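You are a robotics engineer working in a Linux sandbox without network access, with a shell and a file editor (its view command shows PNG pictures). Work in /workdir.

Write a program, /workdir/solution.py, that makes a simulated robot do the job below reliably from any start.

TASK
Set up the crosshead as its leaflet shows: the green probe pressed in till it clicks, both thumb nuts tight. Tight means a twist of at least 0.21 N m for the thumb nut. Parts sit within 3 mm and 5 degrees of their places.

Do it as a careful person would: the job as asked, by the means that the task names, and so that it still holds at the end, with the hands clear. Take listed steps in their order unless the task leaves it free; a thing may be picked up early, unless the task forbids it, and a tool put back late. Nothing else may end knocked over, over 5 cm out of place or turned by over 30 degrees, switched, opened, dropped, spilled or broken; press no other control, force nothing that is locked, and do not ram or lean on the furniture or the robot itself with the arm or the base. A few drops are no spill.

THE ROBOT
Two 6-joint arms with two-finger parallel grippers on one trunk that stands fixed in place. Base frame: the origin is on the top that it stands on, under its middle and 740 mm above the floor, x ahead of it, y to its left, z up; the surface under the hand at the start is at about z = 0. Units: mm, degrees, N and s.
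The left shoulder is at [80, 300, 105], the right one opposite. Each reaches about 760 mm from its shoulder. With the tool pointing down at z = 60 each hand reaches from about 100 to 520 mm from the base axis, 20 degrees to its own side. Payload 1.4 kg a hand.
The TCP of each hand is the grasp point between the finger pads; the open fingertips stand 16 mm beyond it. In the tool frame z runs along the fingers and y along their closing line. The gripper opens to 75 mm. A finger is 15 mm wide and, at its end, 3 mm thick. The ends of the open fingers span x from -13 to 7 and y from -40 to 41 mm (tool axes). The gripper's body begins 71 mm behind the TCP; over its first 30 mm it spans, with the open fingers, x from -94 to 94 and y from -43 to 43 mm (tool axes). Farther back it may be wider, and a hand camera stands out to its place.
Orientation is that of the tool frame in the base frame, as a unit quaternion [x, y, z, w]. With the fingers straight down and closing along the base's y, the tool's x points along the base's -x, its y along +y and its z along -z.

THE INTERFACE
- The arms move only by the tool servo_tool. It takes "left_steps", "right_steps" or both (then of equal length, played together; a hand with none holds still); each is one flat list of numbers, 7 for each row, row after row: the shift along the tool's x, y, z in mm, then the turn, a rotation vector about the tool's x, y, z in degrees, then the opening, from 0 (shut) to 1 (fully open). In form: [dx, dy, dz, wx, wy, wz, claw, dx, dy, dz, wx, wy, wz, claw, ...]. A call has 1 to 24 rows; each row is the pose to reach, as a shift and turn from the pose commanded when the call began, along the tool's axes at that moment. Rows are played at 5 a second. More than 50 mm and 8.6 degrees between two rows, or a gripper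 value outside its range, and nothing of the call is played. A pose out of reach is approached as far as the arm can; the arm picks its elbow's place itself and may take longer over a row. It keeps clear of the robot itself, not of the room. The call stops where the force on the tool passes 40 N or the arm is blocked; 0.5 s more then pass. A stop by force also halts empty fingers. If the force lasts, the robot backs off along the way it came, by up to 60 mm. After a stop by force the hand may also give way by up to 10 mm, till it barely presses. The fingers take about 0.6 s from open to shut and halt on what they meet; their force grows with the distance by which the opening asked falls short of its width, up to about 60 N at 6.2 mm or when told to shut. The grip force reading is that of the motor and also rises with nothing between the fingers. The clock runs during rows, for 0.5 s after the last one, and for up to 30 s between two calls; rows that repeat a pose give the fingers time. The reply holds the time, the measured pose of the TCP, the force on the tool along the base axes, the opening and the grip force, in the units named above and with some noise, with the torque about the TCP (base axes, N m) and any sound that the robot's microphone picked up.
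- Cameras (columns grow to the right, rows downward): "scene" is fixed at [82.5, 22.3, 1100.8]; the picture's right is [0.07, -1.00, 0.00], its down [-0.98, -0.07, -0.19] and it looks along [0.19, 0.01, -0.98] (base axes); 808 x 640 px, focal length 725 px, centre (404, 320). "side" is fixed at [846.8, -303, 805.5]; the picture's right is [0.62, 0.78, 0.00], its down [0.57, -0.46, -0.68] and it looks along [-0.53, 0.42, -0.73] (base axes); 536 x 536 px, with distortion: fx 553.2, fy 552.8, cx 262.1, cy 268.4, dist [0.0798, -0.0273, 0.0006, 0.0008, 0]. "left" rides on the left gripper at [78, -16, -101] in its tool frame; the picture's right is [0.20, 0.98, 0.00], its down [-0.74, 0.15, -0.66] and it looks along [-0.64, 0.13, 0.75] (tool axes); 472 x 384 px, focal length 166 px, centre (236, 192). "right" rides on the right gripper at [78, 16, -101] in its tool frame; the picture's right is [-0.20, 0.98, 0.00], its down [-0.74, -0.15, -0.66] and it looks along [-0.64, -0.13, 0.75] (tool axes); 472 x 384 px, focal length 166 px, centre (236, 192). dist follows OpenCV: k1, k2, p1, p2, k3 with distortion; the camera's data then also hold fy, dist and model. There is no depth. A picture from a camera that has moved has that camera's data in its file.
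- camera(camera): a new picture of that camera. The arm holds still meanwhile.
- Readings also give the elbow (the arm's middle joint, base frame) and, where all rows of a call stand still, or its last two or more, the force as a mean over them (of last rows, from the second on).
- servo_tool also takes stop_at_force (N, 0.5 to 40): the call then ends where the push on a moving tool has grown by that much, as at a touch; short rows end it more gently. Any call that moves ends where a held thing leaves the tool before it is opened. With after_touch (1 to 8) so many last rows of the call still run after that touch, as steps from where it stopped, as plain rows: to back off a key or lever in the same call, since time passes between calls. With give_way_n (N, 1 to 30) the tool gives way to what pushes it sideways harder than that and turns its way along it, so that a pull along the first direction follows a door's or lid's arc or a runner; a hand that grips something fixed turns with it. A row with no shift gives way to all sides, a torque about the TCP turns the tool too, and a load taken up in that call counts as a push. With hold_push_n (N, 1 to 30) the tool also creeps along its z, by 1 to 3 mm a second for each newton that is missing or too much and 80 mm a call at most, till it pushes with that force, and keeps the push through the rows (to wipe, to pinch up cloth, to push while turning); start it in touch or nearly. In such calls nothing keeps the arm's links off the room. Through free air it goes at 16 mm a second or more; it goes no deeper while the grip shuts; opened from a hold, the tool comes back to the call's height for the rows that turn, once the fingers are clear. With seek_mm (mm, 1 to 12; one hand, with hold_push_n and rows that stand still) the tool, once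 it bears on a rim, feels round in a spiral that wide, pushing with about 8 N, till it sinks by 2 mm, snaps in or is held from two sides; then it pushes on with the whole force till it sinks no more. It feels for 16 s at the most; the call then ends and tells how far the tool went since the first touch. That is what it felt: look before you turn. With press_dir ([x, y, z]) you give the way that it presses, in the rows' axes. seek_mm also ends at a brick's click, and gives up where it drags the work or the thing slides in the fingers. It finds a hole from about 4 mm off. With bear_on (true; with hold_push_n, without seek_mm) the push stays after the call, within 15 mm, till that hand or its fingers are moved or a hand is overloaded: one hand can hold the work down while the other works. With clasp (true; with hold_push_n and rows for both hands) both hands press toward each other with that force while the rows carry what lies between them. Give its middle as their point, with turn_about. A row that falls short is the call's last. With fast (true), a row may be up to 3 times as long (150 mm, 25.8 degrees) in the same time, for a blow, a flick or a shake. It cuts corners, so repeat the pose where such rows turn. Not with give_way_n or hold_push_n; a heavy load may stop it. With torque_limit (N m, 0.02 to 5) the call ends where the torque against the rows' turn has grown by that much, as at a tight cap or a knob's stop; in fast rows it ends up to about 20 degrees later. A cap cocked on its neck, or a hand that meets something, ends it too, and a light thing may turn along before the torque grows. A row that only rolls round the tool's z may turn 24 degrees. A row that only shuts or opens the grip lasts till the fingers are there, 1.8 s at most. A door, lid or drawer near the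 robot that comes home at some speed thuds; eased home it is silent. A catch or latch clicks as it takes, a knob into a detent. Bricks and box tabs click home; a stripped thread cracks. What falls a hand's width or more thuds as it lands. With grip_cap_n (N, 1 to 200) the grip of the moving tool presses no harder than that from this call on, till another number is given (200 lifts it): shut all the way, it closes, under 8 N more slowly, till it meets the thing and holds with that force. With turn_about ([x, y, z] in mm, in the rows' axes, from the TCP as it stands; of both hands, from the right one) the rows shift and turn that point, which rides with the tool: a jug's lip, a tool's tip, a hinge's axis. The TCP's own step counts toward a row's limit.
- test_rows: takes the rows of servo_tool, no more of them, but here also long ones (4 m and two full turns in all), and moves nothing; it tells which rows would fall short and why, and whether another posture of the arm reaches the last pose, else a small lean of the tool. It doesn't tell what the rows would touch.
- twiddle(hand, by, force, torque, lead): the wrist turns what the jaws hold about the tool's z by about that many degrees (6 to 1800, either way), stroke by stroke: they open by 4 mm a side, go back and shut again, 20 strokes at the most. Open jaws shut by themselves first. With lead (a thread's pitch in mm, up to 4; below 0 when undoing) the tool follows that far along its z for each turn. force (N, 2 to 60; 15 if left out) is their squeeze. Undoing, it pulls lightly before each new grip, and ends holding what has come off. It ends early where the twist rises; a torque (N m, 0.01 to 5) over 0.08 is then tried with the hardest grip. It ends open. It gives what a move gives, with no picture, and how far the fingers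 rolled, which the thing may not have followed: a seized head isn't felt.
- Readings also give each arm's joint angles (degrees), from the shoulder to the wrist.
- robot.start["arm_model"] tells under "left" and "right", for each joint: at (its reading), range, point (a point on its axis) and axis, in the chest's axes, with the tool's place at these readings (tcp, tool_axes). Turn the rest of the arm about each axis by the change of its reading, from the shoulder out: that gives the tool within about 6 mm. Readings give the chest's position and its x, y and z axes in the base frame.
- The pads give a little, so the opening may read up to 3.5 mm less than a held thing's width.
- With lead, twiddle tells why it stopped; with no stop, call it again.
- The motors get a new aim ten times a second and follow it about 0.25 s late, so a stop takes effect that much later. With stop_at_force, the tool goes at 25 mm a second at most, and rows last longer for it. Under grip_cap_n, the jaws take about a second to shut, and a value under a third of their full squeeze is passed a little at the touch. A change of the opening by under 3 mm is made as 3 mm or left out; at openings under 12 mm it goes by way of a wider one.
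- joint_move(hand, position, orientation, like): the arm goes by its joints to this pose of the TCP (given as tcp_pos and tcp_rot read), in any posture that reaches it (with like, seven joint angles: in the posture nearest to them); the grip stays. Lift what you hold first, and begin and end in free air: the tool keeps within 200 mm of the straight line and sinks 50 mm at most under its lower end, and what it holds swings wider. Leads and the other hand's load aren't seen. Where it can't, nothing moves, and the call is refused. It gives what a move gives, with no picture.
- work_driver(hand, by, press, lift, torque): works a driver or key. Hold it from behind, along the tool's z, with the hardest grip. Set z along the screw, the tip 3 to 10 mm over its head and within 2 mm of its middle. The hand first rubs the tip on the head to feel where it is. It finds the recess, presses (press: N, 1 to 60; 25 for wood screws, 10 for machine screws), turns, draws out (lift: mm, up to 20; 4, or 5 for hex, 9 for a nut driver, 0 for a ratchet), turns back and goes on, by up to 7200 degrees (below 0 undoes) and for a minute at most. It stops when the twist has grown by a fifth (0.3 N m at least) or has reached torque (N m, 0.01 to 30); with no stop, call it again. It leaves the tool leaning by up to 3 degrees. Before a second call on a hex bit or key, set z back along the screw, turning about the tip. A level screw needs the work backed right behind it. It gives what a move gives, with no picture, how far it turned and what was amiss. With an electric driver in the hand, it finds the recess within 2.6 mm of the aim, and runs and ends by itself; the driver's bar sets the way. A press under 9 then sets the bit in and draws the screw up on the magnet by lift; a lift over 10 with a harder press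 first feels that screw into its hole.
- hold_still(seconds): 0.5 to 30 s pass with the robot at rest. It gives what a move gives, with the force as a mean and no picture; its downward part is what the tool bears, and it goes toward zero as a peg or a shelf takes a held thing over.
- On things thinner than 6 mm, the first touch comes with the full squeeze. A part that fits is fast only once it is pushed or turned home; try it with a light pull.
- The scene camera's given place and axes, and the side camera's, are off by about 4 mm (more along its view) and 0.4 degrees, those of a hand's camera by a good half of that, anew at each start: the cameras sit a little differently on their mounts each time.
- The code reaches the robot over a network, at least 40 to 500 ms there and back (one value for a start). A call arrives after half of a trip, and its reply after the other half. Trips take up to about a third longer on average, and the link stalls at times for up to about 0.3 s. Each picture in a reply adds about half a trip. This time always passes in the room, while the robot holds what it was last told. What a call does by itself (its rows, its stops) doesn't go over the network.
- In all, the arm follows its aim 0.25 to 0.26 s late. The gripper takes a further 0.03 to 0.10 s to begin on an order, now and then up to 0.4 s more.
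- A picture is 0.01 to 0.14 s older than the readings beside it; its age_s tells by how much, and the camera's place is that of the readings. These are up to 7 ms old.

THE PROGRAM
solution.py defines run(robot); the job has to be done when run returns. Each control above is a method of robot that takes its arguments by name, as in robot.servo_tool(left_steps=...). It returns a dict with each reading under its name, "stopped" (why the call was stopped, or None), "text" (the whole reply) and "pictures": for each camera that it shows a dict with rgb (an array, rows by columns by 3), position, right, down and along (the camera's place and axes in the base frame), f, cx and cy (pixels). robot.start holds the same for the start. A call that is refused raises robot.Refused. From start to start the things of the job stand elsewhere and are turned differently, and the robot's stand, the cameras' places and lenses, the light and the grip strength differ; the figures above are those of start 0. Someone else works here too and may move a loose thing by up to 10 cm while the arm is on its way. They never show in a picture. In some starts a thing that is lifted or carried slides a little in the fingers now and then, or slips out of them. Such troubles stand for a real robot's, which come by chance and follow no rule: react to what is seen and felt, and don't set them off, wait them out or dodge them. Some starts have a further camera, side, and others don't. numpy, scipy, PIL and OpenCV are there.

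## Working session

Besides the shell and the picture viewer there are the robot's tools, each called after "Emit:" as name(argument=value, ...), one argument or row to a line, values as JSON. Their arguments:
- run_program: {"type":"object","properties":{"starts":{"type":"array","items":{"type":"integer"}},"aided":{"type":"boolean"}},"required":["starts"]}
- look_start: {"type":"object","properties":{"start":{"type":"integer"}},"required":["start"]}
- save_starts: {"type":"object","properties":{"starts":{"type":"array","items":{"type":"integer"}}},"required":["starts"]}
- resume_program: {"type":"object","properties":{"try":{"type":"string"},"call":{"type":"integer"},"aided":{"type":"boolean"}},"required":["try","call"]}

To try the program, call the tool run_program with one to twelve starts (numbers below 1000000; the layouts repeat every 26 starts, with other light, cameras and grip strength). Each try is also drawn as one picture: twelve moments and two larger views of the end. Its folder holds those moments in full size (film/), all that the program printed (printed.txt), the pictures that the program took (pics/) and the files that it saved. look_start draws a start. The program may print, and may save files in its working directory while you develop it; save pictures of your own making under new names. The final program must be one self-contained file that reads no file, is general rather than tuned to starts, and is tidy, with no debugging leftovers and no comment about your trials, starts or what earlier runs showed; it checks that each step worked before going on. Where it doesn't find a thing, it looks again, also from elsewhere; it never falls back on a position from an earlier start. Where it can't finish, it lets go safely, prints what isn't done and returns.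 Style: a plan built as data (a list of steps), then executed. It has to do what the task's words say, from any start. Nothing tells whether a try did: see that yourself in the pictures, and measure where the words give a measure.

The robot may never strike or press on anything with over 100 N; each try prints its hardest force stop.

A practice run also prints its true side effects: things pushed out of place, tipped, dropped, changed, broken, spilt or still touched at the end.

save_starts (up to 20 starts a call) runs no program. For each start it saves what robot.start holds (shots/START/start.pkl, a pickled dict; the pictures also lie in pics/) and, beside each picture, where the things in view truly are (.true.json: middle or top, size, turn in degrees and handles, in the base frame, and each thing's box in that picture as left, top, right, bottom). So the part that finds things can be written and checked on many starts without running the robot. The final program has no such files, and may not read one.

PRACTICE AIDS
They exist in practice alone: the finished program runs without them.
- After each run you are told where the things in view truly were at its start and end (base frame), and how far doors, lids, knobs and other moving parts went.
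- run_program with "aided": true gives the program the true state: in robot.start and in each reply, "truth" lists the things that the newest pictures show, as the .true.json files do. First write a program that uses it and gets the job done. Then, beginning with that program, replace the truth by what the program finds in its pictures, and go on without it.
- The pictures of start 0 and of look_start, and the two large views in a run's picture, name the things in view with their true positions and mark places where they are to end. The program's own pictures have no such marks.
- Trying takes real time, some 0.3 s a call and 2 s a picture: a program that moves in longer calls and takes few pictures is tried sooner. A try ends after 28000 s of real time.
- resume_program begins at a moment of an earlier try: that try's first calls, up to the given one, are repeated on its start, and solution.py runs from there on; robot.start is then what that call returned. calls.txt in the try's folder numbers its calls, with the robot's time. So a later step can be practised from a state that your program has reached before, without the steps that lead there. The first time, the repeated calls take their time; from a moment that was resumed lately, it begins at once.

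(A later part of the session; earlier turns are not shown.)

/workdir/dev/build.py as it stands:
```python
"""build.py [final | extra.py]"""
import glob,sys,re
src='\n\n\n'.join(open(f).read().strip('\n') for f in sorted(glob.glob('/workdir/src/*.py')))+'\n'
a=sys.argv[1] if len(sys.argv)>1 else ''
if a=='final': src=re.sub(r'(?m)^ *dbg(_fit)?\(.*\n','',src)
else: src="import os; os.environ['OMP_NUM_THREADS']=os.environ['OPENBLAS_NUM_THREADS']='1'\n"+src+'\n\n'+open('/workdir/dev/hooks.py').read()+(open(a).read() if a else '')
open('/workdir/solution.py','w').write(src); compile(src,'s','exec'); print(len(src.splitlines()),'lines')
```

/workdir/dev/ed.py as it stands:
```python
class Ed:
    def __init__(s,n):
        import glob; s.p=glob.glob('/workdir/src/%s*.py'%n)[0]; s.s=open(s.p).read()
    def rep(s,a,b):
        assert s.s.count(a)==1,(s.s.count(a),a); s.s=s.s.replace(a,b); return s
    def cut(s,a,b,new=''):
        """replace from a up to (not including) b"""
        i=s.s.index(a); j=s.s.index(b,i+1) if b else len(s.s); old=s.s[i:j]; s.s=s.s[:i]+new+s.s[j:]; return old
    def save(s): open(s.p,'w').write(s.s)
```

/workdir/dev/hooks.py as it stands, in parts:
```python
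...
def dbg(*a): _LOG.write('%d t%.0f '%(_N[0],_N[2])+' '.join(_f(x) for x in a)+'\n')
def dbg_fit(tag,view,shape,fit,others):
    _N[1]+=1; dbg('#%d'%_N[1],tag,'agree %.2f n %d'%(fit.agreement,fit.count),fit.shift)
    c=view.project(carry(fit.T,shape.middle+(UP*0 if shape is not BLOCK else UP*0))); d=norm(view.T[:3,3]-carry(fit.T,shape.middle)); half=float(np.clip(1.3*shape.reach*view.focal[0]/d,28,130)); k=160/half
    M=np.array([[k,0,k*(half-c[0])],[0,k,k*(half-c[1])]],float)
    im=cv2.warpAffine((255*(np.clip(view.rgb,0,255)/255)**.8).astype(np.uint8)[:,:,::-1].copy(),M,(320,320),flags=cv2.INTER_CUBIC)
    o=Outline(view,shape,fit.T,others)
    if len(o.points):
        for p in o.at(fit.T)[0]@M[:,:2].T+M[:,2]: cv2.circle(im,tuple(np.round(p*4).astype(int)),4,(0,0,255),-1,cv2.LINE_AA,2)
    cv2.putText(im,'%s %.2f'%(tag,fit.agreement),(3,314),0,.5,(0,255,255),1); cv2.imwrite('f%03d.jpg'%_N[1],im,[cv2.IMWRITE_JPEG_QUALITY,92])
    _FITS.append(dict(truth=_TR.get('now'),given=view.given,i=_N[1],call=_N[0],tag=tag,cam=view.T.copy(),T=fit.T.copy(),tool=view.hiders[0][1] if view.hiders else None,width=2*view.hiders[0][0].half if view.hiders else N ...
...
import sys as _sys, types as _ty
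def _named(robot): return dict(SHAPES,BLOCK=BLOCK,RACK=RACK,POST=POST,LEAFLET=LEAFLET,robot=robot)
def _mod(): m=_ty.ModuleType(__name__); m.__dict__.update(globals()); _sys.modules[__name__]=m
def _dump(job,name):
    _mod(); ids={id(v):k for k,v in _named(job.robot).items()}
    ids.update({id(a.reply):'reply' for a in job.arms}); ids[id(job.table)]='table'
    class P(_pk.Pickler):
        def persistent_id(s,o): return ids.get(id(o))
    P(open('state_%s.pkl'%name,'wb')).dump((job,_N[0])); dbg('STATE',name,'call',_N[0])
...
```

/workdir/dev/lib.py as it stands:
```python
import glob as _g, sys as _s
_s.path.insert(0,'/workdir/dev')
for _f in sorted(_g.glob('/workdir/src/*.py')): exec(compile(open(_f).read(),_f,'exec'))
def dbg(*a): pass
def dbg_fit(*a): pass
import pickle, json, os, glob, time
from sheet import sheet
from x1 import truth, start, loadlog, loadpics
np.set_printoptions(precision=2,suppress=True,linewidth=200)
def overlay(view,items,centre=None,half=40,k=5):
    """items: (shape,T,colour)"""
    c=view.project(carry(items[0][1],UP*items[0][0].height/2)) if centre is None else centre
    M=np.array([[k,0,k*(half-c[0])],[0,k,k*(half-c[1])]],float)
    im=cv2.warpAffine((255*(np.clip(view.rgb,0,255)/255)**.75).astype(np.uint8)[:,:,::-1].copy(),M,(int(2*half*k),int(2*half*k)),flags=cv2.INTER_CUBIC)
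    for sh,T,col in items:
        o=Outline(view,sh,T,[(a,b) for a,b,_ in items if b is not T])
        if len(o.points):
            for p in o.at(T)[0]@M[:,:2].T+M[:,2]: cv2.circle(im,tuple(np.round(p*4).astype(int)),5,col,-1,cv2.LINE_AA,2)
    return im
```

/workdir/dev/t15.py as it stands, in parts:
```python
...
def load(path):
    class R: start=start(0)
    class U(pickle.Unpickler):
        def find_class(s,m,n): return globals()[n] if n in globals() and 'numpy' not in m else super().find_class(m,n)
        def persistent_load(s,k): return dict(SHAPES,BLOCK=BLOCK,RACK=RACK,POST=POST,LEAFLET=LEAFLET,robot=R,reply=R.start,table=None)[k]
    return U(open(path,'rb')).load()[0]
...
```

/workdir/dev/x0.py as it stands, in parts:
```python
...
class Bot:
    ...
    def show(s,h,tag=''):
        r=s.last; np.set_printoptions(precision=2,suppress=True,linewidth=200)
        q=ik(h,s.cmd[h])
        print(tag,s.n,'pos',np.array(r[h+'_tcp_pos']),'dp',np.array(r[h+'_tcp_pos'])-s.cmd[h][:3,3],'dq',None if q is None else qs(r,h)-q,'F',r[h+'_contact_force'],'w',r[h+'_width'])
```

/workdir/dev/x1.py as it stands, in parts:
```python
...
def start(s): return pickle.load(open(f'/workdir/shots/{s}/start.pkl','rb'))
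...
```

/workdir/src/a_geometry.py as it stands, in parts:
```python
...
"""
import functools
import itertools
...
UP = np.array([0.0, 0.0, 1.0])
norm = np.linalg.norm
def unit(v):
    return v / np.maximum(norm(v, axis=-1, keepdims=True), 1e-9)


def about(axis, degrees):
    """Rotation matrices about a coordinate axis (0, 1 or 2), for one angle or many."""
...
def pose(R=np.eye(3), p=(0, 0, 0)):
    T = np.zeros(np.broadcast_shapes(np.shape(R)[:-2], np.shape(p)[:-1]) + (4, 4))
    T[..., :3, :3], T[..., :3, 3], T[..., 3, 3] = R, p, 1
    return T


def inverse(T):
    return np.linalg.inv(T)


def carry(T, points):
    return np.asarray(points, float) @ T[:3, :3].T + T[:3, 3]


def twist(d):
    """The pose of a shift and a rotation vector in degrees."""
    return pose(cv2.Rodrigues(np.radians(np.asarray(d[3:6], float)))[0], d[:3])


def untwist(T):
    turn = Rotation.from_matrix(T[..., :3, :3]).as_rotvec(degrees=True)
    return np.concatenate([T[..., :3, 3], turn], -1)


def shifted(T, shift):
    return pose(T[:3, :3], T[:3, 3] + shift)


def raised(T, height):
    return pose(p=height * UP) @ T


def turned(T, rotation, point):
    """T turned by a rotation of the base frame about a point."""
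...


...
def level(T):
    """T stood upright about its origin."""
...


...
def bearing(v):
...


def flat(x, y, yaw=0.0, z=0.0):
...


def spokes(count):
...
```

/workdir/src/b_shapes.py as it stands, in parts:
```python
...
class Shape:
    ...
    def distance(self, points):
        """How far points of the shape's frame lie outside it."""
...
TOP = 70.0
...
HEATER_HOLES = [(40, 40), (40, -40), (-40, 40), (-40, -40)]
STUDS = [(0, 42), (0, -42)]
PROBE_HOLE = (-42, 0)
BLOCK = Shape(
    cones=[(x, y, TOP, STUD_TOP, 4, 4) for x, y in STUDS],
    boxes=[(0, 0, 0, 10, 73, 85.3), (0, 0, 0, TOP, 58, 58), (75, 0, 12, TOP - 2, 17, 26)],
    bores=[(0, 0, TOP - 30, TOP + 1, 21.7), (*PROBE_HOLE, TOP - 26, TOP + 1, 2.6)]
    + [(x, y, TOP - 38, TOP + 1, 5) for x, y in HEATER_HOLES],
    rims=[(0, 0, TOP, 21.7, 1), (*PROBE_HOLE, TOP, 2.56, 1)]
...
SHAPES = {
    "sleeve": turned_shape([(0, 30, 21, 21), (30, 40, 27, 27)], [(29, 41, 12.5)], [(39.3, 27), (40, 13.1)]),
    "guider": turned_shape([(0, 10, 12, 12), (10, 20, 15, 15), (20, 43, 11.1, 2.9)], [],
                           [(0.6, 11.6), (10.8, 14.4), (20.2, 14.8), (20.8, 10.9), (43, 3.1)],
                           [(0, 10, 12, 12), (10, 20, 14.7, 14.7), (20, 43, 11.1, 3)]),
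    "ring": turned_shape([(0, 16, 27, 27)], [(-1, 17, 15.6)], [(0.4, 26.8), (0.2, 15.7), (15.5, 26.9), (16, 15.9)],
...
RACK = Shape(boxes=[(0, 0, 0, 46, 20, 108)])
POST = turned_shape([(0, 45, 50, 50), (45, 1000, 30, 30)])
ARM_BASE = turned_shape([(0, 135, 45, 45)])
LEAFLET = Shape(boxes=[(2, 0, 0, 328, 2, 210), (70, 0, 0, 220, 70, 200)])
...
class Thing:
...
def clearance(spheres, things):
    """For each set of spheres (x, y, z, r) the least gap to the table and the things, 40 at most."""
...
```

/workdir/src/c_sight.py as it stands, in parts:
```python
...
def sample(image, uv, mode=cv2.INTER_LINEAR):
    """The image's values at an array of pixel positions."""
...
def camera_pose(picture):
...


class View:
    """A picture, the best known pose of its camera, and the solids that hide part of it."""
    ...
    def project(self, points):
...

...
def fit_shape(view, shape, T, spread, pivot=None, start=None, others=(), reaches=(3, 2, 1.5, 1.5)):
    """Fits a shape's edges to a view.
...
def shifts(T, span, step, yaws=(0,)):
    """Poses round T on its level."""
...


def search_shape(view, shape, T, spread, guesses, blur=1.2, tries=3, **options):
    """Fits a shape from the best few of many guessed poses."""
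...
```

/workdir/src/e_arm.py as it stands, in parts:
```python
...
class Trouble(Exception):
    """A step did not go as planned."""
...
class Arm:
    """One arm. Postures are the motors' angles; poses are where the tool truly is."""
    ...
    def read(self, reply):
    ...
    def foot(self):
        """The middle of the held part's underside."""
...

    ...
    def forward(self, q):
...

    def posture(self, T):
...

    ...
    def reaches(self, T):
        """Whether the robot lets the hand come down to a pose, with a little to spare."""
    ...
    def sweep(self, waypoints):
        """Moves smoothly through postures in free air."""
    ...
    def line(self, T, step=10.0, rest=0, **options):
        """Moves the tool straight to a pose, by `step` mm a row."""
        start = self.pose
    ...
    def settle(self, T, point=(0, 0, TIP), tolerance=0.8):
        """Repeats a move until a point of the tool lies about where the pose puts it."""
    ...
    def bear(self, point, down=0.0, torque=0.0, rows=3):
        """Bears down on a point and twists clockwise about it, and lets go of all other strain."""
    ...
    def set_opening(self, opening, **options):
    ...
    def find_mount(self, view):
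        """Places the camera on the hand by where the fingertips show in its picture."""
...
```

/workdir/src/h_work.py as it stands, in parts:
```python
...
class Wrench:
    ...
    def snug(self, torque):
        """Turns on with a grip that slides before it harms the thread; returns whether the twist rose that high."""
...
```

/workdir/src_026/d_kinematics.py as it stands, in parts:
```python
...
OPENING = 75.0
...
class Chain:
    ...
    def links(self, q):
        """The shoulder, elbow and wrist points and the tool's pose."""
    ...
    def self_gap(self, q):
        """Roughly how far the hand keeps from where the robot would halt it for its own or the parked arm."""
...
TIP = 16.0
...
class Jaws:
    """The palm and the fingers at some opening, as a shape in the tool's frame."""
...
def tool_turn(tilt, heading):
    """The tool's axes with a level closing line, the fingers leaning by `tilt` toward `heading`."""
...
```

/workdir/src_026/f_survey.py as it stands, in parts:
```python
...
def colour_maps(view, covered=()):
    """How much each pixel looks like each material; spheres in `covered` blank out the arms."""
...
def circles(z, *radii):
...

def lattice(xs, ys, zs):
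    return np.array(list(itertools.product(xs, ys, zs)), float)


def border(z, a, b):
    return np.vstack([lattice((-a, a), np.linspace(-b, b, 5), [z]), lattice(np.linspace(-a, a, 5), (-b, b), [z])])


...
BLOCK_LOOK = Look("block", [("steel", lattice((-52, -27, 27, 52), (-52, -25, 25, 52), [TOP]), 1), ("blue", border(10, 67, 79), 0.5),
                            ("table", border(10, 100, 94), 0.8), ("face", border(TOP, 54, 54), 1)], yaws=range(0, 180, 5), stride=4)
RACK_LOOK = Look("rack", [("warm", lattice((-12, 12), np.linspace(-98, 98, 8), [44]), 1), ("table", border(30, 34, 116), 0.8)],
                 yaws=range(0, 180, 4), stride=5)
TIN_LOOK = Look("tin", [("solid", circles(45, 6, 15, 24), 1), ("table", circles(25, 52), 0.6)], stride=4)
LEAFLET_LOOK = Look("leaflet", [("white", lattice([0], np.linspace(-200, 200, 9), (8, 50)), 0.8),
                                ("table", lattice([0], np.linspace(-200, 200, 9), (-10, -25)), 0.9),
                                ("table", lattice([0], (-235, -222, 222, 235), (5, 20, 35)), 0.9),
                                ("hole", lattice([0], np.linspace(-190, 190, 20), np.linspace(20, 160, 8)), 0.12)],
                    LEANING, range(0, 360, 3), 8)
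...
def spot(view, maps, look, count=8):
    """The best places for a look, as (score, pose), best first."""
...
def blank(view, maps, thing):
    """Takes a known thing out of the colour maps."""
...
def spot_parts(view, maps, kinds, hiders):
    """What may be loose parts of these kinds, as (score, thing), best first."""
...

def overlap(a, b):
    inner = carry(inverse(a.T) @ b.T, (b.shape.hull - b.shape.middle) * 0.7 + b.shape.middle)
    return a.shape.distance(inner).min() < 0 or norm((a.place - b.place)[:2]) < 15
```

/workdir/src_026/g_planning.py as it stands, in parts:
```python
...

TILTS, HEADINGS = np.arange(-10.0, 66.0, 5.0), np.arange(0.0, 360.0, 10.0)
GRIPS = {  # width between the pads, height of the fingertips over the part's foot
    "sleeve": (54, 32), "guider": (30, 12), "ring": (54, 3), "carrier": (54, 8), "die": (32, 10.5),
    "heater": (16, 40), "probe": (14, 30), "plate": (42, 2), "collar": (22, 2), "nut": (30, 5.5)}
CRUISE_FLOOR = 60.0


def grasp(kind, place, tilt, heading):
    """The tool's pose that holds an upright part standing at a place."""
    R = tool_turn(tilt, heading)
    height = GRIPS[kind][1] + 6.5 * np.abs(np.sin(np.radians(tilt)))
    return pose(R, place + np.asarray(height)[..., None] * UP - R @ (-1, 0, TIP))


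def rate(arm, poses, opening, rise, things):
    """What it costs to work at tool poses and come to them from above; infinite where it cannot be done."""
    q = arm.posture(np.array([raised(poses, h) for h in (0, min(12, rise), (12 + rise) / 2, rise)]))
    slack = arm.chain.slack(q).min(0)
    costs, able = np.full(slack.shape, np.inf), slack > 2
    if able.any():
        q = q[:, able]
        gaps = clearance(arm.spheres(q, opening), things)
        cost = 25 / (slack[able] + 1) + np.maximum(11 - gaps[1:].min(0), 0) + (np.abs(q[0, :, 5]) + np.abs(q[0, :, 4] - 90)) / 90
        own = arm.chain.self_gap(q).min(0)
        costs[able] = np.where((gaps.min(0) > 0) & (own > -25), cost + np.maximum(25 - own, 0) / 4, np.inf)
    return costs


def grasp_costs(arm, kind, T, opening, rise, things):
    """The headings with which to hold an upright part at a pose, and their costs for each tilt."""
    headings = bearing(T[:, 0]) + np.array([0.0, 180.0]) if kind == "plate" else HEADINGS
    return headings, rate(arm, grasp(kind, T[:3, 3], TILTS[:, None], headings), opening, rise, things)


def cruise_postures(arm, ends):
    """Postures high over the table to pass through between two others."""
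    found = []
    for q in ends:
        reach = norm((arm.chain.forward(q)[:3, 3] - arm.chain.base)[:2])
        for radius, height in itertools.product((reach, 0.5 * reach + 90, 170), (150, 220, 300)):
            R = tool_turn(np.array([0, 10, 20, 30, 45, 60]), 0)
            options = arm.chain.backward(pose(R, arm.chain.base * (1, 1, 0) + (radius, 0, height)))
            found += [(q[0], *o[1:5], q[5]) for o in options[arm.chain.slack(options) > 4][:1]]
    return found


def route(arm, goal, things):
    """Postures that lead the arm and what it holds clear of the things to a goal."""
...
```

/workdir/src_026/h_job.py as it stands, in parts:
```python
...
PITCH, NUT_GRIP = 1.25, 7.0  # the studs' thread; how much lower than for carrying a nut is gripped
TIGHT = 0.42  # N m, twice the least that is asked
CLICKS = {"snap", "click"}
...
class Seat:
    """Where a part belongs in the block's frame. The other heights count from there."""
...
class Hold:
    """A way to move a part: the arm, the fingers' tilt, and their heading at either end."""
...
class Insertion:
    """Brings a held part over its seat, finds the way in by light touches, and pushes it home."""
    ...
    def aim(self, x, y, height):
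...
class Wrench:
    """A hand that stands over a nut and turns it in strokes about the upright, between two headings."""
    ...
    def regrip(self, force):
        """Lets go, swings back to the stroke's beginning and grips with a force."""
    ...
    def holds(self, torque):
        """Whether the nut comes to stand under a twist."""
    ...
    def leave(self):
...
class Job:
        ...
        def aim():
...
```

```bash
cd /workdir/dev && python - <<'E'
from ed import Ed
e=Ed('f_')
e.cut('TIN_LOOK','LEAFLET_LOOK')
lat=e.cut('def lattice','def border')
e.cut('def overlap',None,'''def overlap(a, b):
    """Whether two things stand too close to be both real."""
    inner = carry(inverse(a.T) @ b.T, (b.shape.hull - b.shape.middle) * 0.7 + b.shape.middle)
    return a.shape.distance(inner).min() < 0 or norm((a.place - b.place)[:2]) < (32 if a.kind == b.kind else 15)
'''); e.save()
e=Ed('a_'); e.s+='\n\n'+lat.rstrip()+'\n'; e.save()

e=Ed('g_')
e.cut('TILTS, HEADINGS','def cruise_postures','''GRIPS = {  # width between the pads, height of the fingertips over the part's foot
    "sleeve": (54, 32), "guider": (30, 12), "ring": (54, 3), "carrier": (54, 8), "die": (32, 10.5),
    "heater": (16, 40), "probe": (14, 30), "plate": (42, 2), "collar": (22, 2), "nut": (30, 5.5)}
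OTHER_GRIPS = {"heater": [(0, 0, 6)], "plate": [(x, 0, 0) for x in (-38, -20, 20, 38)]}  # shifts of the fingertips
CRUISE_FLOOR = 70.0


def grasp(kind, place, tilt, heading):
    """The tool's pose that holds an upright part standing at a place."""
    R = tool_turn(tilt, heading)
    height = GRIPS[kind][1] + 6.5 * np.abs(np.sin(np.radians(tilt)))
    return pose(R, place + np.asarray(height)[..., None] * UP - R @ (-1, 0, TIP))


def grips(kind, fine, firm):
    """Poses of the tool in the frame of a part that it holds, and how awkward each is."""
    tilts = np.arange(-45, 68, 2.5) if fine else np.arange(-10, 66, 5.0)
    places = np.array([(0, 0, 0), *(() if firm else OTHER_GRIPS.get(kind, ()))], float)
    awkward = norm(places, axis=1)[:, None] / 6 + np.abs(tilts - 10) / 10 + np.maximum(-10 - tilts, 0) / 6
    return np.concatenate([grasp(kind, place, tilts, 0) for place in places]), awkward.ravel()


def stances(kind, T, step=5.0):
    """A part's frame, turned about the part's axis in each way in which level fingers can close on it."""
    if kind == "plate" or T[2, 2] < 0.7:
        return T @ pose(about(2, np.array([0.0, 180.0])))
    return pose(about(2, np.arange(0, 360, step)), T[:3, 3])


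def holding(stance, grip):
    """The tool's pose on a part. On a lying one the fingertips go down past its axis."""
    return pose(p=-2.5 * (1 - stance[..., 2:3, 2]) * UP) @ stance @ grip


def lift_height(thing):
    """How far the fingers rise from a grasp to stand clear over the part, and the part over its hole."""
    return max(thing.shape.height - GRIPS[thing.kind][1], min(thing.place[2], 36)) + 14


def rate(arm, poses, opening, rise, things):
    """What it costs to work at tool poses and come to them from above; infinite where it cannot be done."""
    q = arm.posture(np.array([raised(poses, h) for h in (0, min(12, rise), (12 + rise) / 2, rise)]))
    slack = arm.chain.slack(q).min(0)
    costs, able = np.full(slack.shape, np.inf), slack > 2
    if able.any():
        q = q[:, able]
        spheres = arm.spheres(q, opening)
        gaps, own = clearance(spheres, things), arm.chain.self_gap(q).min(0)
        gaps[0] = np.where(gaps[0] > 0, clearance(spheres[0][:, spheres[0, 0, :, 3] > 11], things), -1)
        cost = 25 / (slack[able] + 1) + np.maximum(11 - gaps.min(0), 0) + np.maximum(25 - own, 0) / 4
        cost += (np.abs(q[0, :, 5]) + np.abs(q[0, :, 4] - 90)) / 90
        costs[able] = np.where((gaps.min(0) > 0) & (gaps[0] > 3) & (own > -25), cost, np.inf)
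    for failed in arm.failures:
        alike = (poses[..., :3, :3] * failed[:3, :3]).sum((-1, -2)) > 2.8
        costs += 6 * (alike & (norm(poses[..., :3, 3] - failed[:3, 3], axis=-1) < 70))
    return costs


class Site:
    """The ways in which an arm can hold a part in one place: a cost for each grip and each stance."""

    def __init__(self, arm, stands, holds, opening, rise, things):
        self.arm, self.stands, self.tools = arm, stands, holding(stands, holds[:, None])
        self.costs = rate(arm, self.tools, min(opening, OPENING), rise, things)

    def stance(self, grip):
        """The best stance for a grip; None if the robot refuses it, and then it is struck out."""
        best = self.costs[grip].argmin()
        if self.arm.reaches(self.tools[grip, best]):
            return self.stands[best]
        self.costs[grip, best] = np.inf
        return None


'''); e.save()
E
cat > /workdir/src/i_job.py <<'E'
# ---------------------------------------------------------------- the job

PARKED = np.array([-130.0, 0, 55, 80, 90, 0])
PART_COUNTS = {"heater": 4, "collar": 2, "nut": 2}
EASY = 14.0         # the cost up to which a hold is taken without a closer search
RAKE_LENGTH = 60.0


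class Job:
    """What is known of the table, and the steps that can be done on it."""

    def __init__(self, robot):
        self.robot = robot
        self.arms = [Arm(robot, side) for side in ("left", "right")]
        self.things = [Thing("post", POST, np.eye(4), True)]
        self.things += [Thing("base", ARM_BASE, flat(*arm.chain.base[:2]), True) for arm in self.arms]
        self.block, self.table, self.doubts = None, None, []
        self.seated, self.turned, self.drag = {}, {}, {}

    def known(self, *kinds):
        return [t for t in self.things if t.kind in kinds]

    def loose(self, kind):
        """The parts of a kind that are left to fit; one that sticks on the block goes before the others."""
        parts = [t for t in self.known(kind) if not t.fixed]
        return [t for t in parts if t.place[2] > 30] or parts

    def others(self, *things):
        return [t for t in self.things if t not in things]

    def solids(self, *things):
        """What may stand between a hand camera and these things."""
        return [(t.shape, t.T) for t in self.known(*SHAPES, "block", "rack") if t not in things]

    def doubted(self, thing):
        """How often a close look has failed to find such a thing in this place."""
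        return sum(t.kind == thing.kind and norm(t.place - thing.place) < 25 for t in self.doubts)

    # ------------------------------------------------------------ keeping the arms out of the way

    def unfold(self):
        """Lifts both hands from where they start, swinging aside first if the leaflet is in the way."""
        view, maps = self.overview(self.robot.start["pictures"]["scene"])
        leaflets = [Thing("leaflet", LEAFLET, T) for score, T in spot(view, maps, LEAFLET_LOOK, 1) if score > 0.85]
        for arm in self.arms:
            starts = [np.r_[arm.q[0] + swing, arm.q[1:]] for swing in (0, 7, -7)]
            ways = [[q, np.r_[q[0], min(q[1], PARKED[1]), q[2:]], np.r_[q[0], PARKED[1:]], PARKED] for q in starts]
            gaps = [clearance(arm.spheres(np.linspace(*way[:2], 12), OPENING), leaflets).min() for way in ways]
            dbg("unfold", gaps)
            arm.sweep(ways[np.minimum(gaps, 8).argmax()])

    def park(self, arm, swing=PARKED[0]):
        """Folds the arm high over its base and swings it out of the way."""
        folded, parked = np.r_[min(arm.q[0], 20), PARKED[1:]], np.r_[swing, PARKED[1:]]
        if np.abs(arm.q - folded).max() > 3:
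            arm.sweep([*route(arm, folded, self.others(arm.held)), parked])
        elif np.abs(arm.q - parked).max() > 3:
            arm.sweep([parked])

    def clear_way(self, worker=None):
        for arm in self.arms:
            if arm is not worker:
                self.park(arm)

    # ------------------------------------------------------------ looking over the table

    def picture(self, camera):
        return self.robot.camera(camera=camera)["pictures"][camera]

    def colours(self, view):
        covered = []
        for arm in self.arms:
            shoulder, elbow, _, _ = arm.chain.links(arm.q)
            covered += [*arm.spheres(arm.q, arm.opening), *((*p, 50) for p in np.linspace(shoulder, elbow, 6))]
        return colour_maps(view, covered)

    def overview(self, picture, align=False):
        """The view of a fixed camera and its colour maps; `align` corrects the camera's place by the block."""
        view = View(picture, camera_pose(picture))
        if align:
            T = self.block.T
            fit = search_shape(view, BLOCK, T, np.array([20, 20, 5, 0, 0, 1]), shifts(T, 30, 2), reaches=(4, 3, 2, 1.5))
            view.T = (T @ inverse(fit.T) if fit.agreement > 0.5 else np.eye(4)) @ view.T
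        return view, self.colours(view)

    def overviews(self):
        """Views of the table from the fixed cameras with the arms here and there, and how far each is trusted."""
        for swing in (PARKED[0], -50):
            for arm in self.arms:
                self.park(arm, swing)
            yield *self.overview(self.picture("scene")), 1.0
            if "side" in self.robot.start["pictures"] and self.block:
                yield *self.overview(self.picture("side"), align=True), 0.65

    def close_views(self):
        """Views of the table from the hands' cameras."""
        for arm in self.arms:
            self.clear_way(arm)
            for reach, headings in ((400, range(-80, 81, 32)), (200, range(80, -81, -40))):
                for heading in np.array(headings, float):
                    place = arm.chain.base * (1, 1, 0) + about(2, heading) @ (reach, 0, 160)
                    q = arm.posture(pose(tool_turn(reach / 20, heading), place))
                    if arm.chain.slack(q) > 2 and min(clearance(arm.spheres(q, OPENING), self.things), arm.chain.self_gap(q)) > 25:
                        arm.sweep(route(arm, q, self.things))
                        view = arm.look()
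                        yield view, self.colours(view), 0.8

    def find_fixtures(self):
        """Finds the block, the probe's rack and the leaflet."""
        for view, maps, _ in self.overviews():
            self.table = self.table or (view, maps)
            for _, T in spot(view, maps, BLOCK_LOOK, 1) if self.block is None else ():
                fits = [fit_shape(view, BLOCK, T @ flat(0, 0, yaw), np.array([5, 5, 0, 0, 0, 4]), reaches=(4, 3, 2, 1.5))
                        for yaw in (0, 90, 180, 270)]
                darkness = [sample(maps["hole"], view.project(carry(f.T, (*PROBE_HOLE, TOP)))[None])[0] for f in fits]
                dbg("block", [f.agreement for f in fits], darkness)
                fit = fits[int(np.argmax([f.agreement + 0.2 * dark for f, dark in zip(fits, darkness)]))]
                if fit.agreement > 0.5:
                    self.block = Thing("block", BLOCK, fit.T, True)
                    self.things.append(self.block)
            for look, shape in ((RACK_LOOK, RACK), (LEAFLET_LOOK, LEAFLET)):
                for score, T in spot(view, maps, look, 1) if not self.known(look.kind) else ():
                    dbg(look.kind, score, T[:2, 3], bearing(T[:, 0]))
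                    self.things += [Thing(look.kind, shape, T, True)] * int(score > 0.55)
            if len(self.known("block", "rack", "leaflet")) == 3:
                break
        if self.block is None:
            raise Trouble("the crosshead's block is not in sight")

    def candidates(self, view, maps, kinds):
        """What may be loose parts in a view, as (score, thing)."""
        furniture = self.known("block", "leaflet", "base", "post")
        for thing in furniture:
            blank(view, maps, thing)
        return [(score * 0.5 ** self.doubted(part), part) for score, part in spot_parts(view, maps, kinds, self.solids())
                if min(norm((part.place - arm.chain.base)[:2]) for arm in self.arms) < 850
                and min(t.shape.distance(carry(inverse(t.T), part.place + 5 * UP)) for t in furniture) > 10]

    def find_parts(self, needed=None):
        """Looks for the loose parts anew, from one place after another while some are missing or doubtful.

        The hands go searching only for the kind that is needed now.
        """
        kept = self.things = [t for t in self.things if t.fixed or t.place[2] > 30]
        missing = {kind: PART_COUNTS.get(kind, 1) - len(self.known(kind)) for kind in SHAPES}
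        found = []
        for views in (self.overviews(), self.close_views()):
            for count, (view, maps, trust) in enumerate(views):
                self.table = (view, self.colours(view)) if trust == 1 and not count else self.table
                self.things = kept
                found += [(score * trust, part) for score, part in self.candidates(view, maps, [k for k in SHAPES if missing[k]])]
                chosen = {}
                for score, part in sorted(found, key=lambda f: -f[0]):
                    if (score > 0.3 and sum(t.kind == part.kind for t in chosen) < missing[part.kind]
                            and not any(overlap(t, part) for t in chosen)):
                        chosen[part] = score
                self.things = kept + list(chosen)
                dbg("found", len(chosen), "of", sum(missing.values()), *[(t.kind, round(s, 2), t.place[:2].round().tolist()) for t, s in chosen.items()])
                if sum(score > 0.55 - 0.07 * count for score in chosen.values()) == sum(missing.values()):
                    return
                if trust == 0.8 and self.loose(needed):
                    return
            if needed is None or self.loose(needed):
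                return

    # ------------------------------------------------------------ looking closely

    def travel(self, arm, T):
        arm.sweep(route(arm, arm.posture(T), self.others(arm.held)))

    def locate(self, arm, view, thing, span):
        """Fits a thing's edges to a hand camera's view, searching `span` mm round its known place."""
        hiders = self.solids(thing, arm.held)
        hiders += [(arm.held.shape, arm.pose @ arm.grip)] if arm.held else []
        step = max(norm(view.T[:3, 3] - carry(thing.T, thing.shape.middle)) / view.focal[0], span / 24)
        yaws = (-4, 0, 4) if span > 10 and (thing is self.block or len(stances(thing.kind, thing.T)) == 2) else (0,)
        lean = span / 6 if thing is self.block else 1.0
        spread = np.array([span, span, min(span, 8), lean, lean, 4])
        fit = search_shape(view, thing.shape, thing.T, spread, shifts(thing.T, span, step, yaws), others=hiders,
                           pivot=level(thing.T), reaches=(4, 3, 2, 1.5, 1.5) if span > 30 else (3, 2, 1.5, 1.5))
        dbg_fit("locate " + thing.kind, view, thing.shape, fit, hiders)
        return fit

    def viewpoints(self, arm, point, distances):
        """Safe postures from which the hand camera sees a point."""
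        R = tool_turn(np.array([5.0, 20, 35, 50])[:, None], np.arange(0, 360, 20.0)).reshape(-1, 1, 3, 3)
        aims = lattice((15, 70), (-35, 35), distances)
        q = arm.posture(pose(R, point - (R @ aims[..., None])[..., 0])).reshape(-1, 6)
        q = q[(arm.chain.slack(q) > 6) & (arm.chain.self_gap(q) > 25)]
        return q[clearance(arm.spheres(q, OPENING), self.things) > 32]

    def calibrate(self, side):
        """Learns how an arm truly moves from views of the block."""
        arm, top = next(arm for arm in self.arms if arm.side == side), carry(self.block.T, TOP * UP)
        self.clear_way(arm)
        options = self.viewpoints(arm, top, (130, 180))
        if len(options) < 12:
            options = self.viewpoints(arm, top, (130, 180, 230, 280, 330))
        chosen = [options[norm(options - np.median(options, 0), axis=1).argmin()]]
        while len(chosen) < 6:
            chosen.append(options[norm((options[:, None] - chosen) * (2, 1.5, 1, 1, 1, 0.5), axis=-1).min(1).argmax()])
        mounted = False
        for q in [chosen[0], *sorted(chosen[1:], key=lambda q: q[5])]:
            arm.sweep(route(arm, q, self.things))
            view = arm.look()
            mounted = mounted or arm.find_mount(view)
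            fit = self.locate(arm, view, self.block, 40 if not arm.sightings else 15)
            if fit.agreement > 0.55:
                arm.calibrate(view, self.block, fit)
                dbg("calibrated", arm.side, mounted, arm.offsets, 100 * (arm.gains - 1), untwist(arm.stand), arm.mount[:3, 3])
        if len(arm.sightings) < 3:
            raise Trouble(f"the {side} hand's camera does not find the block")

    def see_block(self, arm, learn=True):
        """A view from the hand, and where the block stands for this arm in this posture."""
        view = arm.look()
        fit = self.locate(arm, view, self.block, 6)
        if fit.agreement > 0.5 and learn:
            arm.calibrate(view, self.block, fit)
            fit = self.locate(arm, view, self.block, 3)
        return view, fit.T if fit.agreement > 0.5 else self.block.T

    def sight(self, arm, thing, landmark, span):
        """Looks at a loose part and notes where it stands."""
        view = arm.look()
        fit = self.locate(arm, view, thing, span)
        if fit.agreement < 0.5:
            self.things.remove(thing)
            self.doubts.append(thing)
            raise Trouble(f"the {thing.kind} is not where it was seen")
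        seen = inverse(view.T) @ fit.T
        arm.calibrate(view, landmark, fit)
        spread = np.array([10, 10, 0.05, 0, 0, 6 * (len(stances(thing.kind, thing.T)) == 2)])
        fit = fit_shape(view, thing.shape, thing.T, spread, level(thing.T), view.T @ seen, self.solids(thing))
        dbg("sighted", thing.kind, (view.T @ seen)[:3, 3], fit.T[:3, 3], fit.agreement)
        thing.T = fit.T

    def close_in(self, arm, thing, aim, opening, rise):
        """Brings the hand over a part, looking from a little way off and from there; aim() is its pose at the part."""
        self.clear_way(arm)
        landmark, span = Thing(thing.kind, thing.shape, level(thing.T)), 45 if self.doubted(thing) else 26
        arm.opening = OPENING
        offsets = [radius * side + up * UP for up in (95, 75, 55) for radius in (70, 40) for side in spokes(8)]
        postures = arm.posture(pose(p=np.array(offsets)) @ aim())
        postures = postures[(arm.chain.slack(postures) > 3) & (arm.chain.self_gap(postures) > 25)]
        x, y, z = (inverse(arm.forward(postures) @ arm.mount) @ np.r_[thing.place, 1]).T[:3]
        in_view = (y < -0.25 * z) & (y > -0.9 * z) & (np.abs(x) < z)
        for q in postures[in_view & (clearance(arm.spheres(postures, OPENING), self.things) > 22)][:1]:
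            arm.sweep(route(arm, q, self.things))
            self.sight(arm, thing, landmark, span)
            span = 7
        arm.opening = min(opening, OPENING)
        self.travel(arm, raised(aim(), rise))
        self.sight(arm, thing, landmark, span)

    def check_grip(self, arm, view, floor=None):
        """Sees how the part lies in the fingers; `floor` is the height that its foot rests on, if it does."""
        T, shape = arm.pose @ arm.grip, arm.held.shape
        view.hiders, others = [(Jaws(GRIPS[arm.held.kind][0] + 3), arm.pose)], self.solids(arm.held)
        pivot, spread = pose(T[:3, :3], carry(arm.pose, (TIP - 3) * UP)), np.array([2.5, 0.7, 1, 0.5, 0.7, 0.5])
        if floor is not None:
            ray = unit(arm.foot - view.T[:3, 3])
            pivot = T = shifted(T, ray * np.clip((floor - arm.foot[2]) / ray[2], -6, 6))
            spread = np.array([3, 0.7, 0.1, 0.5, 1, 0.5])
        fit = search_shape(view, shape, T, spread, shifts(T, 3.2, 0.8), pivot=pivot, others=others)
        dbg_fit("grip " + arm.held.kind, view, shape, fit, others)
        if fit.agreement < 0.65 and floor is None:
            slides = np.array([pivot @ twist((x, 0, z, 0, turn, 0)) @ inverse(pivot) @ T
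                               for x, z, turn in lattice(range(-8, 9), range(-9, 10), range(-24, 25, 4))])
            slid = search_shape(view, shape, T, np.array([4, 1, 4, 1, 10, 1]), slides, tries=5, pivot=pivot, others=others)
            dbg_fit("slid " + arm.held.kind, view, shape, slid, others)
            fit = slid if slid.agreement > fit.agreement + 0.15 else fit
        arm.grip = inverse(arm.pose) @ (fit.T if fit.agreement > 0.45 else T)

    def inspect(self, arm, seat, lowest):
        """How high over its seat a part shows, `lowest` being where it should be; None if it does not show."""
        view, block = self.see_block(arm, learn=False)
        shape, frame, hiders = SHAPES[seat.kind], seat.frame(block), self.solids(self.seated.get(seat))
        fits = [fit_shape(view, shape, raised(frame, height), np.array([0.4, 0.4, 1.5, 0.3, 0.3, 0.5]), others=hiders)
                for height in np.arange(lowest, seat.entry + 3, 3.0)]
        heights = np.array([fit.T[2, 3] - frame[2, 3] for fit in fits])
        best = np.argmax([fit.agreement for fit in fits] - 0.12 * (heights > lowest + 3))
        dbg_fit("inspect " + seat.kind, view, shape, fits[best], hiders)
        dbg("verified", seat.kind, fits[best].agreement, fits[best].count, heights[best] - lowest, [f.agreement for f in fits])
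        return heights[best] if fits[best].agreement > 0.5 else None

    # ------------------------------------------------------------ choosing holds

    def best_hold(self, things, seat, fine):
        """The best way to take one of some like parts and, if a seat is given, to bring it there."""
        kind, step, options = things[0].kind, 5.0 if fine else 10.0, []
        width, (holds, awkward) = GRIPS[kind][0], grips(kind, fine, firm=not fine or bool(seat) and kind == "plate")
        for arm in self.arms:
            puts = [Site(arm, stances(kind, seat.frame(self.block.T), step), holds, width + 8, seat.rise,
                         self.others(*things * (len(things) == 1)))] if seat else []
            for thing in things:
                take = Site(arm, stances(kind, thing.T, step), holds, width + 16, lift_height(thing), self.others(thing))
                options.append((arm, thing, [take, *puts]))
        for _ in range(60):
            totals = np.array([awkward + sum(site.costs.min(1) for site in sites) for _, _, sites in options])
            best, grip = np.unravel_index(totals.argmin(), totals.shape)
            if np.isinf(totals[best, grip]):
                break
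            arm, thing, sites = options[best]
            stands = [site.stance(grip) for site in sites]
            if all(stand is not None for stand in stands):
                return Hold(totals[best, grip], arm, thing, holds[grip], *stands)
        return None

    def choose(self, things, seat=None):
        hold = self.best_hold(things, seat, fine=False)
        return hold if hold and hold.cost < EASY else self.best_hold(things, seat, fine=True)

    def free_places(self, thing):
        """Bare places on the table; the roomy ones near the block come first."""
        places = lattice(range(130, 560, 30), range(-540, 541, 30), [0])
        view, maps = self.table
        ring = places[:, None] + circles(0, 0, thing.shape.radius, thing.shape.radius + 20)
        places = places[sample(maps["table"], view.project(ring)).min(1) > 0.6]
        room = np.min([t.shape.distance(carry(inverse(t.T), places + 5 * UP)) for t in self.others(thing)], 0)
        room -= thing.shape.radius
        order = np.argsort(norm(places - self.block.place, axis=1) - 3 * np.minimum(room, 80))
        return places[order[room[order] > 25]]

    # ------------------------------------------------------------ taking and placing

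    def take(self, hold):
        arm, thing = hold.arm, hold.thing
        width, rise = GRIPS[thing.kind][0], lift_height(thing)
        dbg("hold", thing.kind, arm.side, hold.cost, "tilt", round(np.degrees(np.arctan2(hold.grip[0, 2], -hold.grip[2, 2]))), carry(hold.grip, TIP * UP), *[round(bearing(s[:, 1]) - 90) for s in (hold.take, hold.put) if s is not None])

        def stance():
            return max(stances(thing.kind, thing.T), key=lambda stand: stand[:, 1] @ hold.take[:, 1])

        self.close_in(arm, thing, lambda: holding(stance(), hold.grip), width + 16, rise)
        T = holding(stance(), hold.grip)
        arm.settle(raised(T, rise - 6), tolerance=1.5)
        arm.line(raised(T, 4), 6)
        arm.settle(T, tolerance=1)
        dbg("at grasp", untwist(inverse(T) @ arm.pose), arm.force)
        arm.set_opening(0, grip_cap_n=200)
        dbg("shut", arm.width, arm.reply[arm.side + "_finger_force"], untwist(inverse(T) @ arm.pose), arm.force)
        if not width - 4.5 < arm.width < width + 1.5:
            raise Trouble(f"the fingers missed the {thing.kind}")
        grip = inverse(arm.pose) @ stance()
        arm.held, arm.grip = thing, shifted(grip, (0, -carry(grip, GRIPS[thing.kind][1] * UP)[1], 0))
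        arm.line(raised(arm.pose, rise), 8)
        self.check_grip(arm, arm.look())

    def let_go(self, arm, kind, rise):
        arm.held = None
        arm.set_opening(GRIPS[kind][0] + 8)
        arm.withdraw(rise)

    def set_down(self, arm, seat=None):
        """Stands the held part on a free place, if a seat is given on one from where it goes there with ease."""
        thing, rise = arm.held, lift_height(arm.held)
        places = thing.place[None] if thing.kind == "probe" else self.free_places(thing)
        places = places[norm(places - arm.chain.base, axis=1) < 690][:70]
        stands = pose(about(2, np.arange(0, 360, 15.0)), places[:, None])
        costs = rate(arm, stands @ inverse(arm.grip), GRIPS[thing.kind][0] + 8, rise, self.others(thing))
        options = [row[cost.argmin()] for row, cost in zip(stands, costs) if cost.min() < costs.min() + 5]
        rated = []
        for T in (T for T in options[:20] if arm.reaches(T @ inverse(arm.grip))):
            thing.T = T
            onward = seat and self.best_hold([thing], seat, fine=False)
            rated.append((onward.cost if onward else 99 * bool(seat), len(rated), T))
            if rated[-1][0] < 9:
                break
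        if not rated:
            raise Trouble(f"no place to set the {thing.kind} down")
        T = min(rated)[2]
        dbg("set down", T[:3, 3], bearing(T[:, 0]), [r[0] for r in rated])
        self.travel(arm, raised(T, rise) @ inverse(arm.grip))
        self.check_grip(arm, arm.look())
        arm.settle(raised(T, rise - 8) @ inverse(arm.grip), arm.grip[:3, 3])
        arm.line(raised(T, 4) @ inverse(arm.grip), 6)
        arm.line(raised(T, -3) @ inverse(arm.grip), 2, free=False)
        arm.bear(arm.foot, 1.5)
        thing.T = shifted(T, (arm.foot - T[:3, 3]) * (1, 1, 0))
        self.let_go(arm, thing.kind, rise)

    def rake(self, thing):
        """Draws a part that no hand can take toward an arm, with the shut fingertips behind it."""
        others, radius, options = self.others(thing), thing.shape.radius, []
        tilts, rolls = np.arange(30, 68, 2.5)[:, None, None], np.array([-90.0, -75, -60, 60, 75, 90])
        for arm, slant in itertools.product(self.arms, (0, 15, -15, 30, -30)):
            heading = bearing(thing.place - arm.chain.base) + slant
            pull = -about(2, heading)[:, 0]
            track = thing.place + np.linspace(0, RAKE_LENGTH, 7)[:, None] * pull + (radius + 1) * UP
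            R = (tool_turn(tilts, heading + np.arange(-20, 21, 5.0)[:, None]) @ about(2, rolls)).reshape(-1, 3, 3)
            reach = pose(R, 8 * UP - (radius + 5) * pull - R @ (TIP * UP))
            costs = sum(rate(arm, pose(p=place * (1, 1, 0)) @ reach, 0, 22, others) for place in track[[0, -1]])
            if clearance(np.c_[track, [radius] * 7], others) > 0:
                options.append((costs.min() + abs(slant) / 15, arm, pull, reach[costs.argmin()]))
        cost, arm, pull, reach = min(options, key=lambda o: o[0], default=(np.inf,) * 4)
        if np.isinf(cost):
            raise Trouble(f"the {thing.kind} is out of reach")
        dbg("rake", arm.side, cost, pull, reach[:3, 2], reach[:3, 1], [o[0] for o in options])

        def behind():
            return shifted(reach, thing.place * (1, 1, 0))

        rise = max(thing.shape.height + 8, 22)
        self.close_in(arm, thing, behind, 20, rise)
        arm.set_opening(0, grip_cap_n=10)
        arm.settle(raised(behind(), rise - 6), tolerance=1.5)
        arm.line(behind(), 3, free=False)
        dbg("behind", untwist(inverse(behind()) @ arm.pose), arm.load(arm.pose[:3, 3]))
        arm.line(shifted(behind(), (RAKE_LENGTH + 5) * pull), 4, free=False)
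        dbg("raked", arm.pose[:3, 3] - behind()[:3, 3], arm.load(arm.pose[:3, 3]))
        arm.withdraw(rise + 5)
        self.find_parts(thing.kind)

    def reach_for(self, seat):
        """The hold by which a part goes to its seat. A part that has none is first brought to a better place."""
        for _ in range(6):
            things = self.loose(seat.kind)
            if not things:
                raise Trouble(f"no {seat.kind} is in sight")
            direct = self.choose(things, seat)
            if direct and (direct.cost < 1.5 * EASY or seat.kind == "probe"):
                return direct
            relay = self.choose(things)
            if direct and (not relay or direct.cost < relay.cost + 12):
                return direct
            if relay:
                self.take(relay)
                self.set_down(relay.arm, seat)
            else:
                self.rake(things[0])
        raise Trouble(f"no way to bring the {seat.kind} to its seat")

    def fit(self, seat):
        """Takes a part, sets it in its seat and sees that it sits there."""
        hold = self.reach_for(seat)
        arm, thing, dropped = hold.arm, hold.thing, False
        self.take(hold)
        try:
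            Insertion(self, seat, hold).run()
        except Trouble:
            dropped = arm.held is None and norm(arm.foot - seat.frame(self.block.T)[:3, 3]) < seat.rise + 15
            if not dropped:
                raise
        self.things.remove(thing)
        self.let_go(arm, seat.kind, seat.rise - seat.rest + 5)
        height = self.inspect(arm, seat, seat.rest * (seat.kind == "nut"))
        if dropped and height is None:
            raise Trouble(f"the {seat.kind} fell off the block")
        self.things.append(thing)
        thing.T = raised(seat.frame(self.block.T), height or 0)
        if (height or 0) > seat.rest * (seat.kind == "nut") + 3.5 and not (seat.kind == "probe" and arm.sounds & CLICKS):
            raise Trouble(f"the {seat.kind} stands too high")
        thing.fixed, self.seated[seat] = True, thing

    # ------------------------------------------------------------ turning the nuts

    def strokes(self, seat):
        """The arm, the tilt and the headings, clockwise, of the longest stroke that turns a nut."""
        place, tilts, found = seat.frame(self.block.T)[:3, 3] - NUT_GRIP * UP, np.arange(-10, 46, 5.0), []
        for arm in self.arms:
            headings = bearing(place - arm.chain.base) + np.arange(110, -111, -5.0)
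            costs = rate(arm, grasp("nut", place, tilts[:, None], headings), 46, 4, self.others(self.seated[seat]))
            for tilt, row in zip(tilts, costs):
                for able, run in itertools.groupby(zip(row < 12, headings), key=lambda pair: pair[0]):
                    run = [heading for _, heading in run]
                    found += [(min(5 * len(run), 165) - 2 * abs(tilt), arm, tilt, run)] * int(able and len(run) > 6)
        if not found:
            raise Trouble("no way to turn the nut")
        _, arm, tilt, run = max(found, key=lambda f: f[0])
        spare = max(len(run) - 33, 0) // 2
        return arm, tilt, run[spare], run[-1 - spare]

    def straddle(self, seat):
        """Sets open fingers round a nut."""
        arm, tilt, first, last = self.strokes(seat)
        dbg("strokes", arm.side, tilt, first, last)
        self.clear_way(arm)
        arm.opening, middle = 46, (first + last) / 2
        above = raised(grasp("nut", seat.frame(self.block.T)[:3, 3], tilt + np.arange(0, 25, 5.0), middle), 23)
        self.travel(arm, above[np.argmax(arm.chain.slack(arm.posture(above)) > 3)])
        place = seat.frame(self.see_block(arm)[1])[:3, 3] - NUT_GRIP * UP
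        arm.line(grasp("nut", place, tilt, middle), 6)
        return Wrench(arm, place, tilt, first, last)

    def run_down(self, seat):
        """Screws a nut down till it almost touches, so that the plate stays level."""
        wrench, needed = self.straddle(seat), (seat.rest - 0.5) / PITCH * 360
        while (left := needed - self.turned.get(seat, 0)) > 10:
            wrench.regrip(20)
            self.turned[seat] = self.turned.get(seat, 0) + max(wrench.turn(left, 14), 10)
            self.drag.setdefault(seat, []).append(wrench.twist)
            dbg("stroke", self.turned[seat], wrench.arm.width, wrench.twist, wrench.arm.reply[wrench.arm.side + "_wrist_torque"][2])
        self.seated[seat].T = seat.frame(self.block.T)
        wrench.leave()
        if (height := self.inspect(wrench.arm, seat, 0) or 0) > 4:
            self.turned[seat] = (seat.rest - height) / PITCH * 360
            raise Trouble("the nut has not run down")

    def tighten(self, seat):
        """Turns a nut on till it holds the full twist without giving way."""
        wrench, drag = self.straddle(seat), np.clip(np.median(self.drag[seat]), 0.05, 0.2)
        for _ in range(14):
            if wrench.snug(drag + 0.36) and wrench.holds(TIGHT + drag):
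                return wrench.leave()
        raise Trouble("the nut does not come tight")

    # ------------------------------------------------------------ running the plan

    def free_hands(self, seat=None):
        """Sets down what a hand still holds, and draws the open hands up from the work."""
        for arm in self.arms:
            if np.abs(arm.q - PARKED)[1:].max() < 4:
                continue
            arm.failures.append(arm.pose)
            if arm.held and arm.width > GRIPS[arm.held.kind][0] - 6:
                arm.withdraw(45)
                self.set_down(arm, seat)
            else:
                arm.held = None
                arm.set_opening(arm.width + 14)
                arm.withdraw(40)

    def perform(self, step):
        """Does a step; after trouble it frees the hands, looks again and tries anew. Returns what stood in the way."""
        seat, trouble = next((a for a in step.arguments if isinstance(a, Seat)), None), None
        for _ in range(7):
            try:
                if trouble and self.block:
                    self.free_hands(seat)
                    self.find_parts(seat.kind if seat and seat not in self.seated else None)
                step.action(self, *step.arguments)
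                return None
            except (Trouble, self.robot.Refused) as error:
                dbg("TROUBLE", error)
                trouble = str(error)
        return trouble

    def withdraw(self):
        """Leaves the table with empty hands, as far as that can be done safely."""
        for action in (self.free_hands, self.clear_way):
            with contextlib.suppress(Trouble, self.robot.Refused):
                action()
E
cat > /workdir/src/z_plan.py <<'E'
# ---------------------------------------------------------------- the plan


@dataclass(frozen=True)
class Step:
    title: str
    action: object
    arguments: tuple = ()


def fitting(*seats):
    return [Step(f"fit the {seat.kind}", Job.fit, (seat,)) for seat in seats]


NUTS = [Seat("nut", (x, y, 140), 10, 22, 7) for x, y in STUDS]
PLAN = [
    Step("lift the hands", Job.unfold),
    Step("find the crosshead", Job.find_fixtures),
    Step("find the parts", Job.find_parts),
    *(Step(f"calibrate the {side} arm", Job.calibrate, (side,)) for side in ("right", "left")),
    *fitting(Seat("sleeve", (0, 0, 40), 30, 42),
             Seat("guider", (0, 0, 68.5), 11.5, 24),
             Seat("ring", (0, 0, 80), 8.5, 40),
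             Seat("carrier", (0, 0, 90), 6, 32),
             Seat("die", (0, 0, 104), 8, 20),
             *(Seat("heater", (x, y, 32.5), 37.5, 49) for x, y in HEATER_HOLES),
             Seat("probe", (*PROBE_HOLE, 46), 24, 35, 9),
             Seat("plate", (0, 0, 121), 29, 40),
             *(Seat("collar", (x, y, 131), 19, 30) for x, y in STUDS)),
    *(step for nut in NUTS for step in (*fitting(nut), Step("run the nut down", Job.run_down, (nut,)))),
    *(Step("tighten the nut", Job.tighten, (nut,)) for nut in (NUTS[1], NUTS[0], NUTS[1])),
    Step("clear the hands", Job.clear_way),
]


def run(robot):
    job = Job(robot)
    for done, step in enumerate(PLAN):
        if trouble := job.perform(step):
            job.withdraw()
            print(f"Stopped: {trouble}. Not done: {', '.join(left.title for left in PLAN[done:])}.")
            return
    print("The crosshead is set up.")
E
cd /workdir/dev && python - <<'E'
from ed import Ed
Ed('a_').rep('import functools','import contextlib\nimport functools').save()
s=open('hooks.py').read()
s=s.replace("dict(SHAPES,BLOCK=BLOCK,RACK=RACK,POST=POST,LEAFLET=LEAFLET,robot=robot)","dict(SHAPES,BLOCK=BLOCK,RACK=RACK,POST=POST,LEAFLET=LEAFLET,ARM_BASE=ARM_BASE,robot=robot)")
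s=s.replace("fit.count),fit.shift)","fit.count))")
s=s.replace("    ids.update({id(a.reply):'reply' for a in job.arms}); ids[id(job.table)]='table'","    ids.update({id(a.reply):'reply' for a in job.arms})\n    if job.table: ids[id(job.table)]='table'")
open('hooks.py','w').write(s)
s=open('t15.py').read().replace("LEAFLET=LEAFLET,","LEAFLET=LEAFLET,ARM_BASE=ARM_BASE,"); open('t15.py','w').write(s)
E
python build.py
```

```text
1939 lines
```

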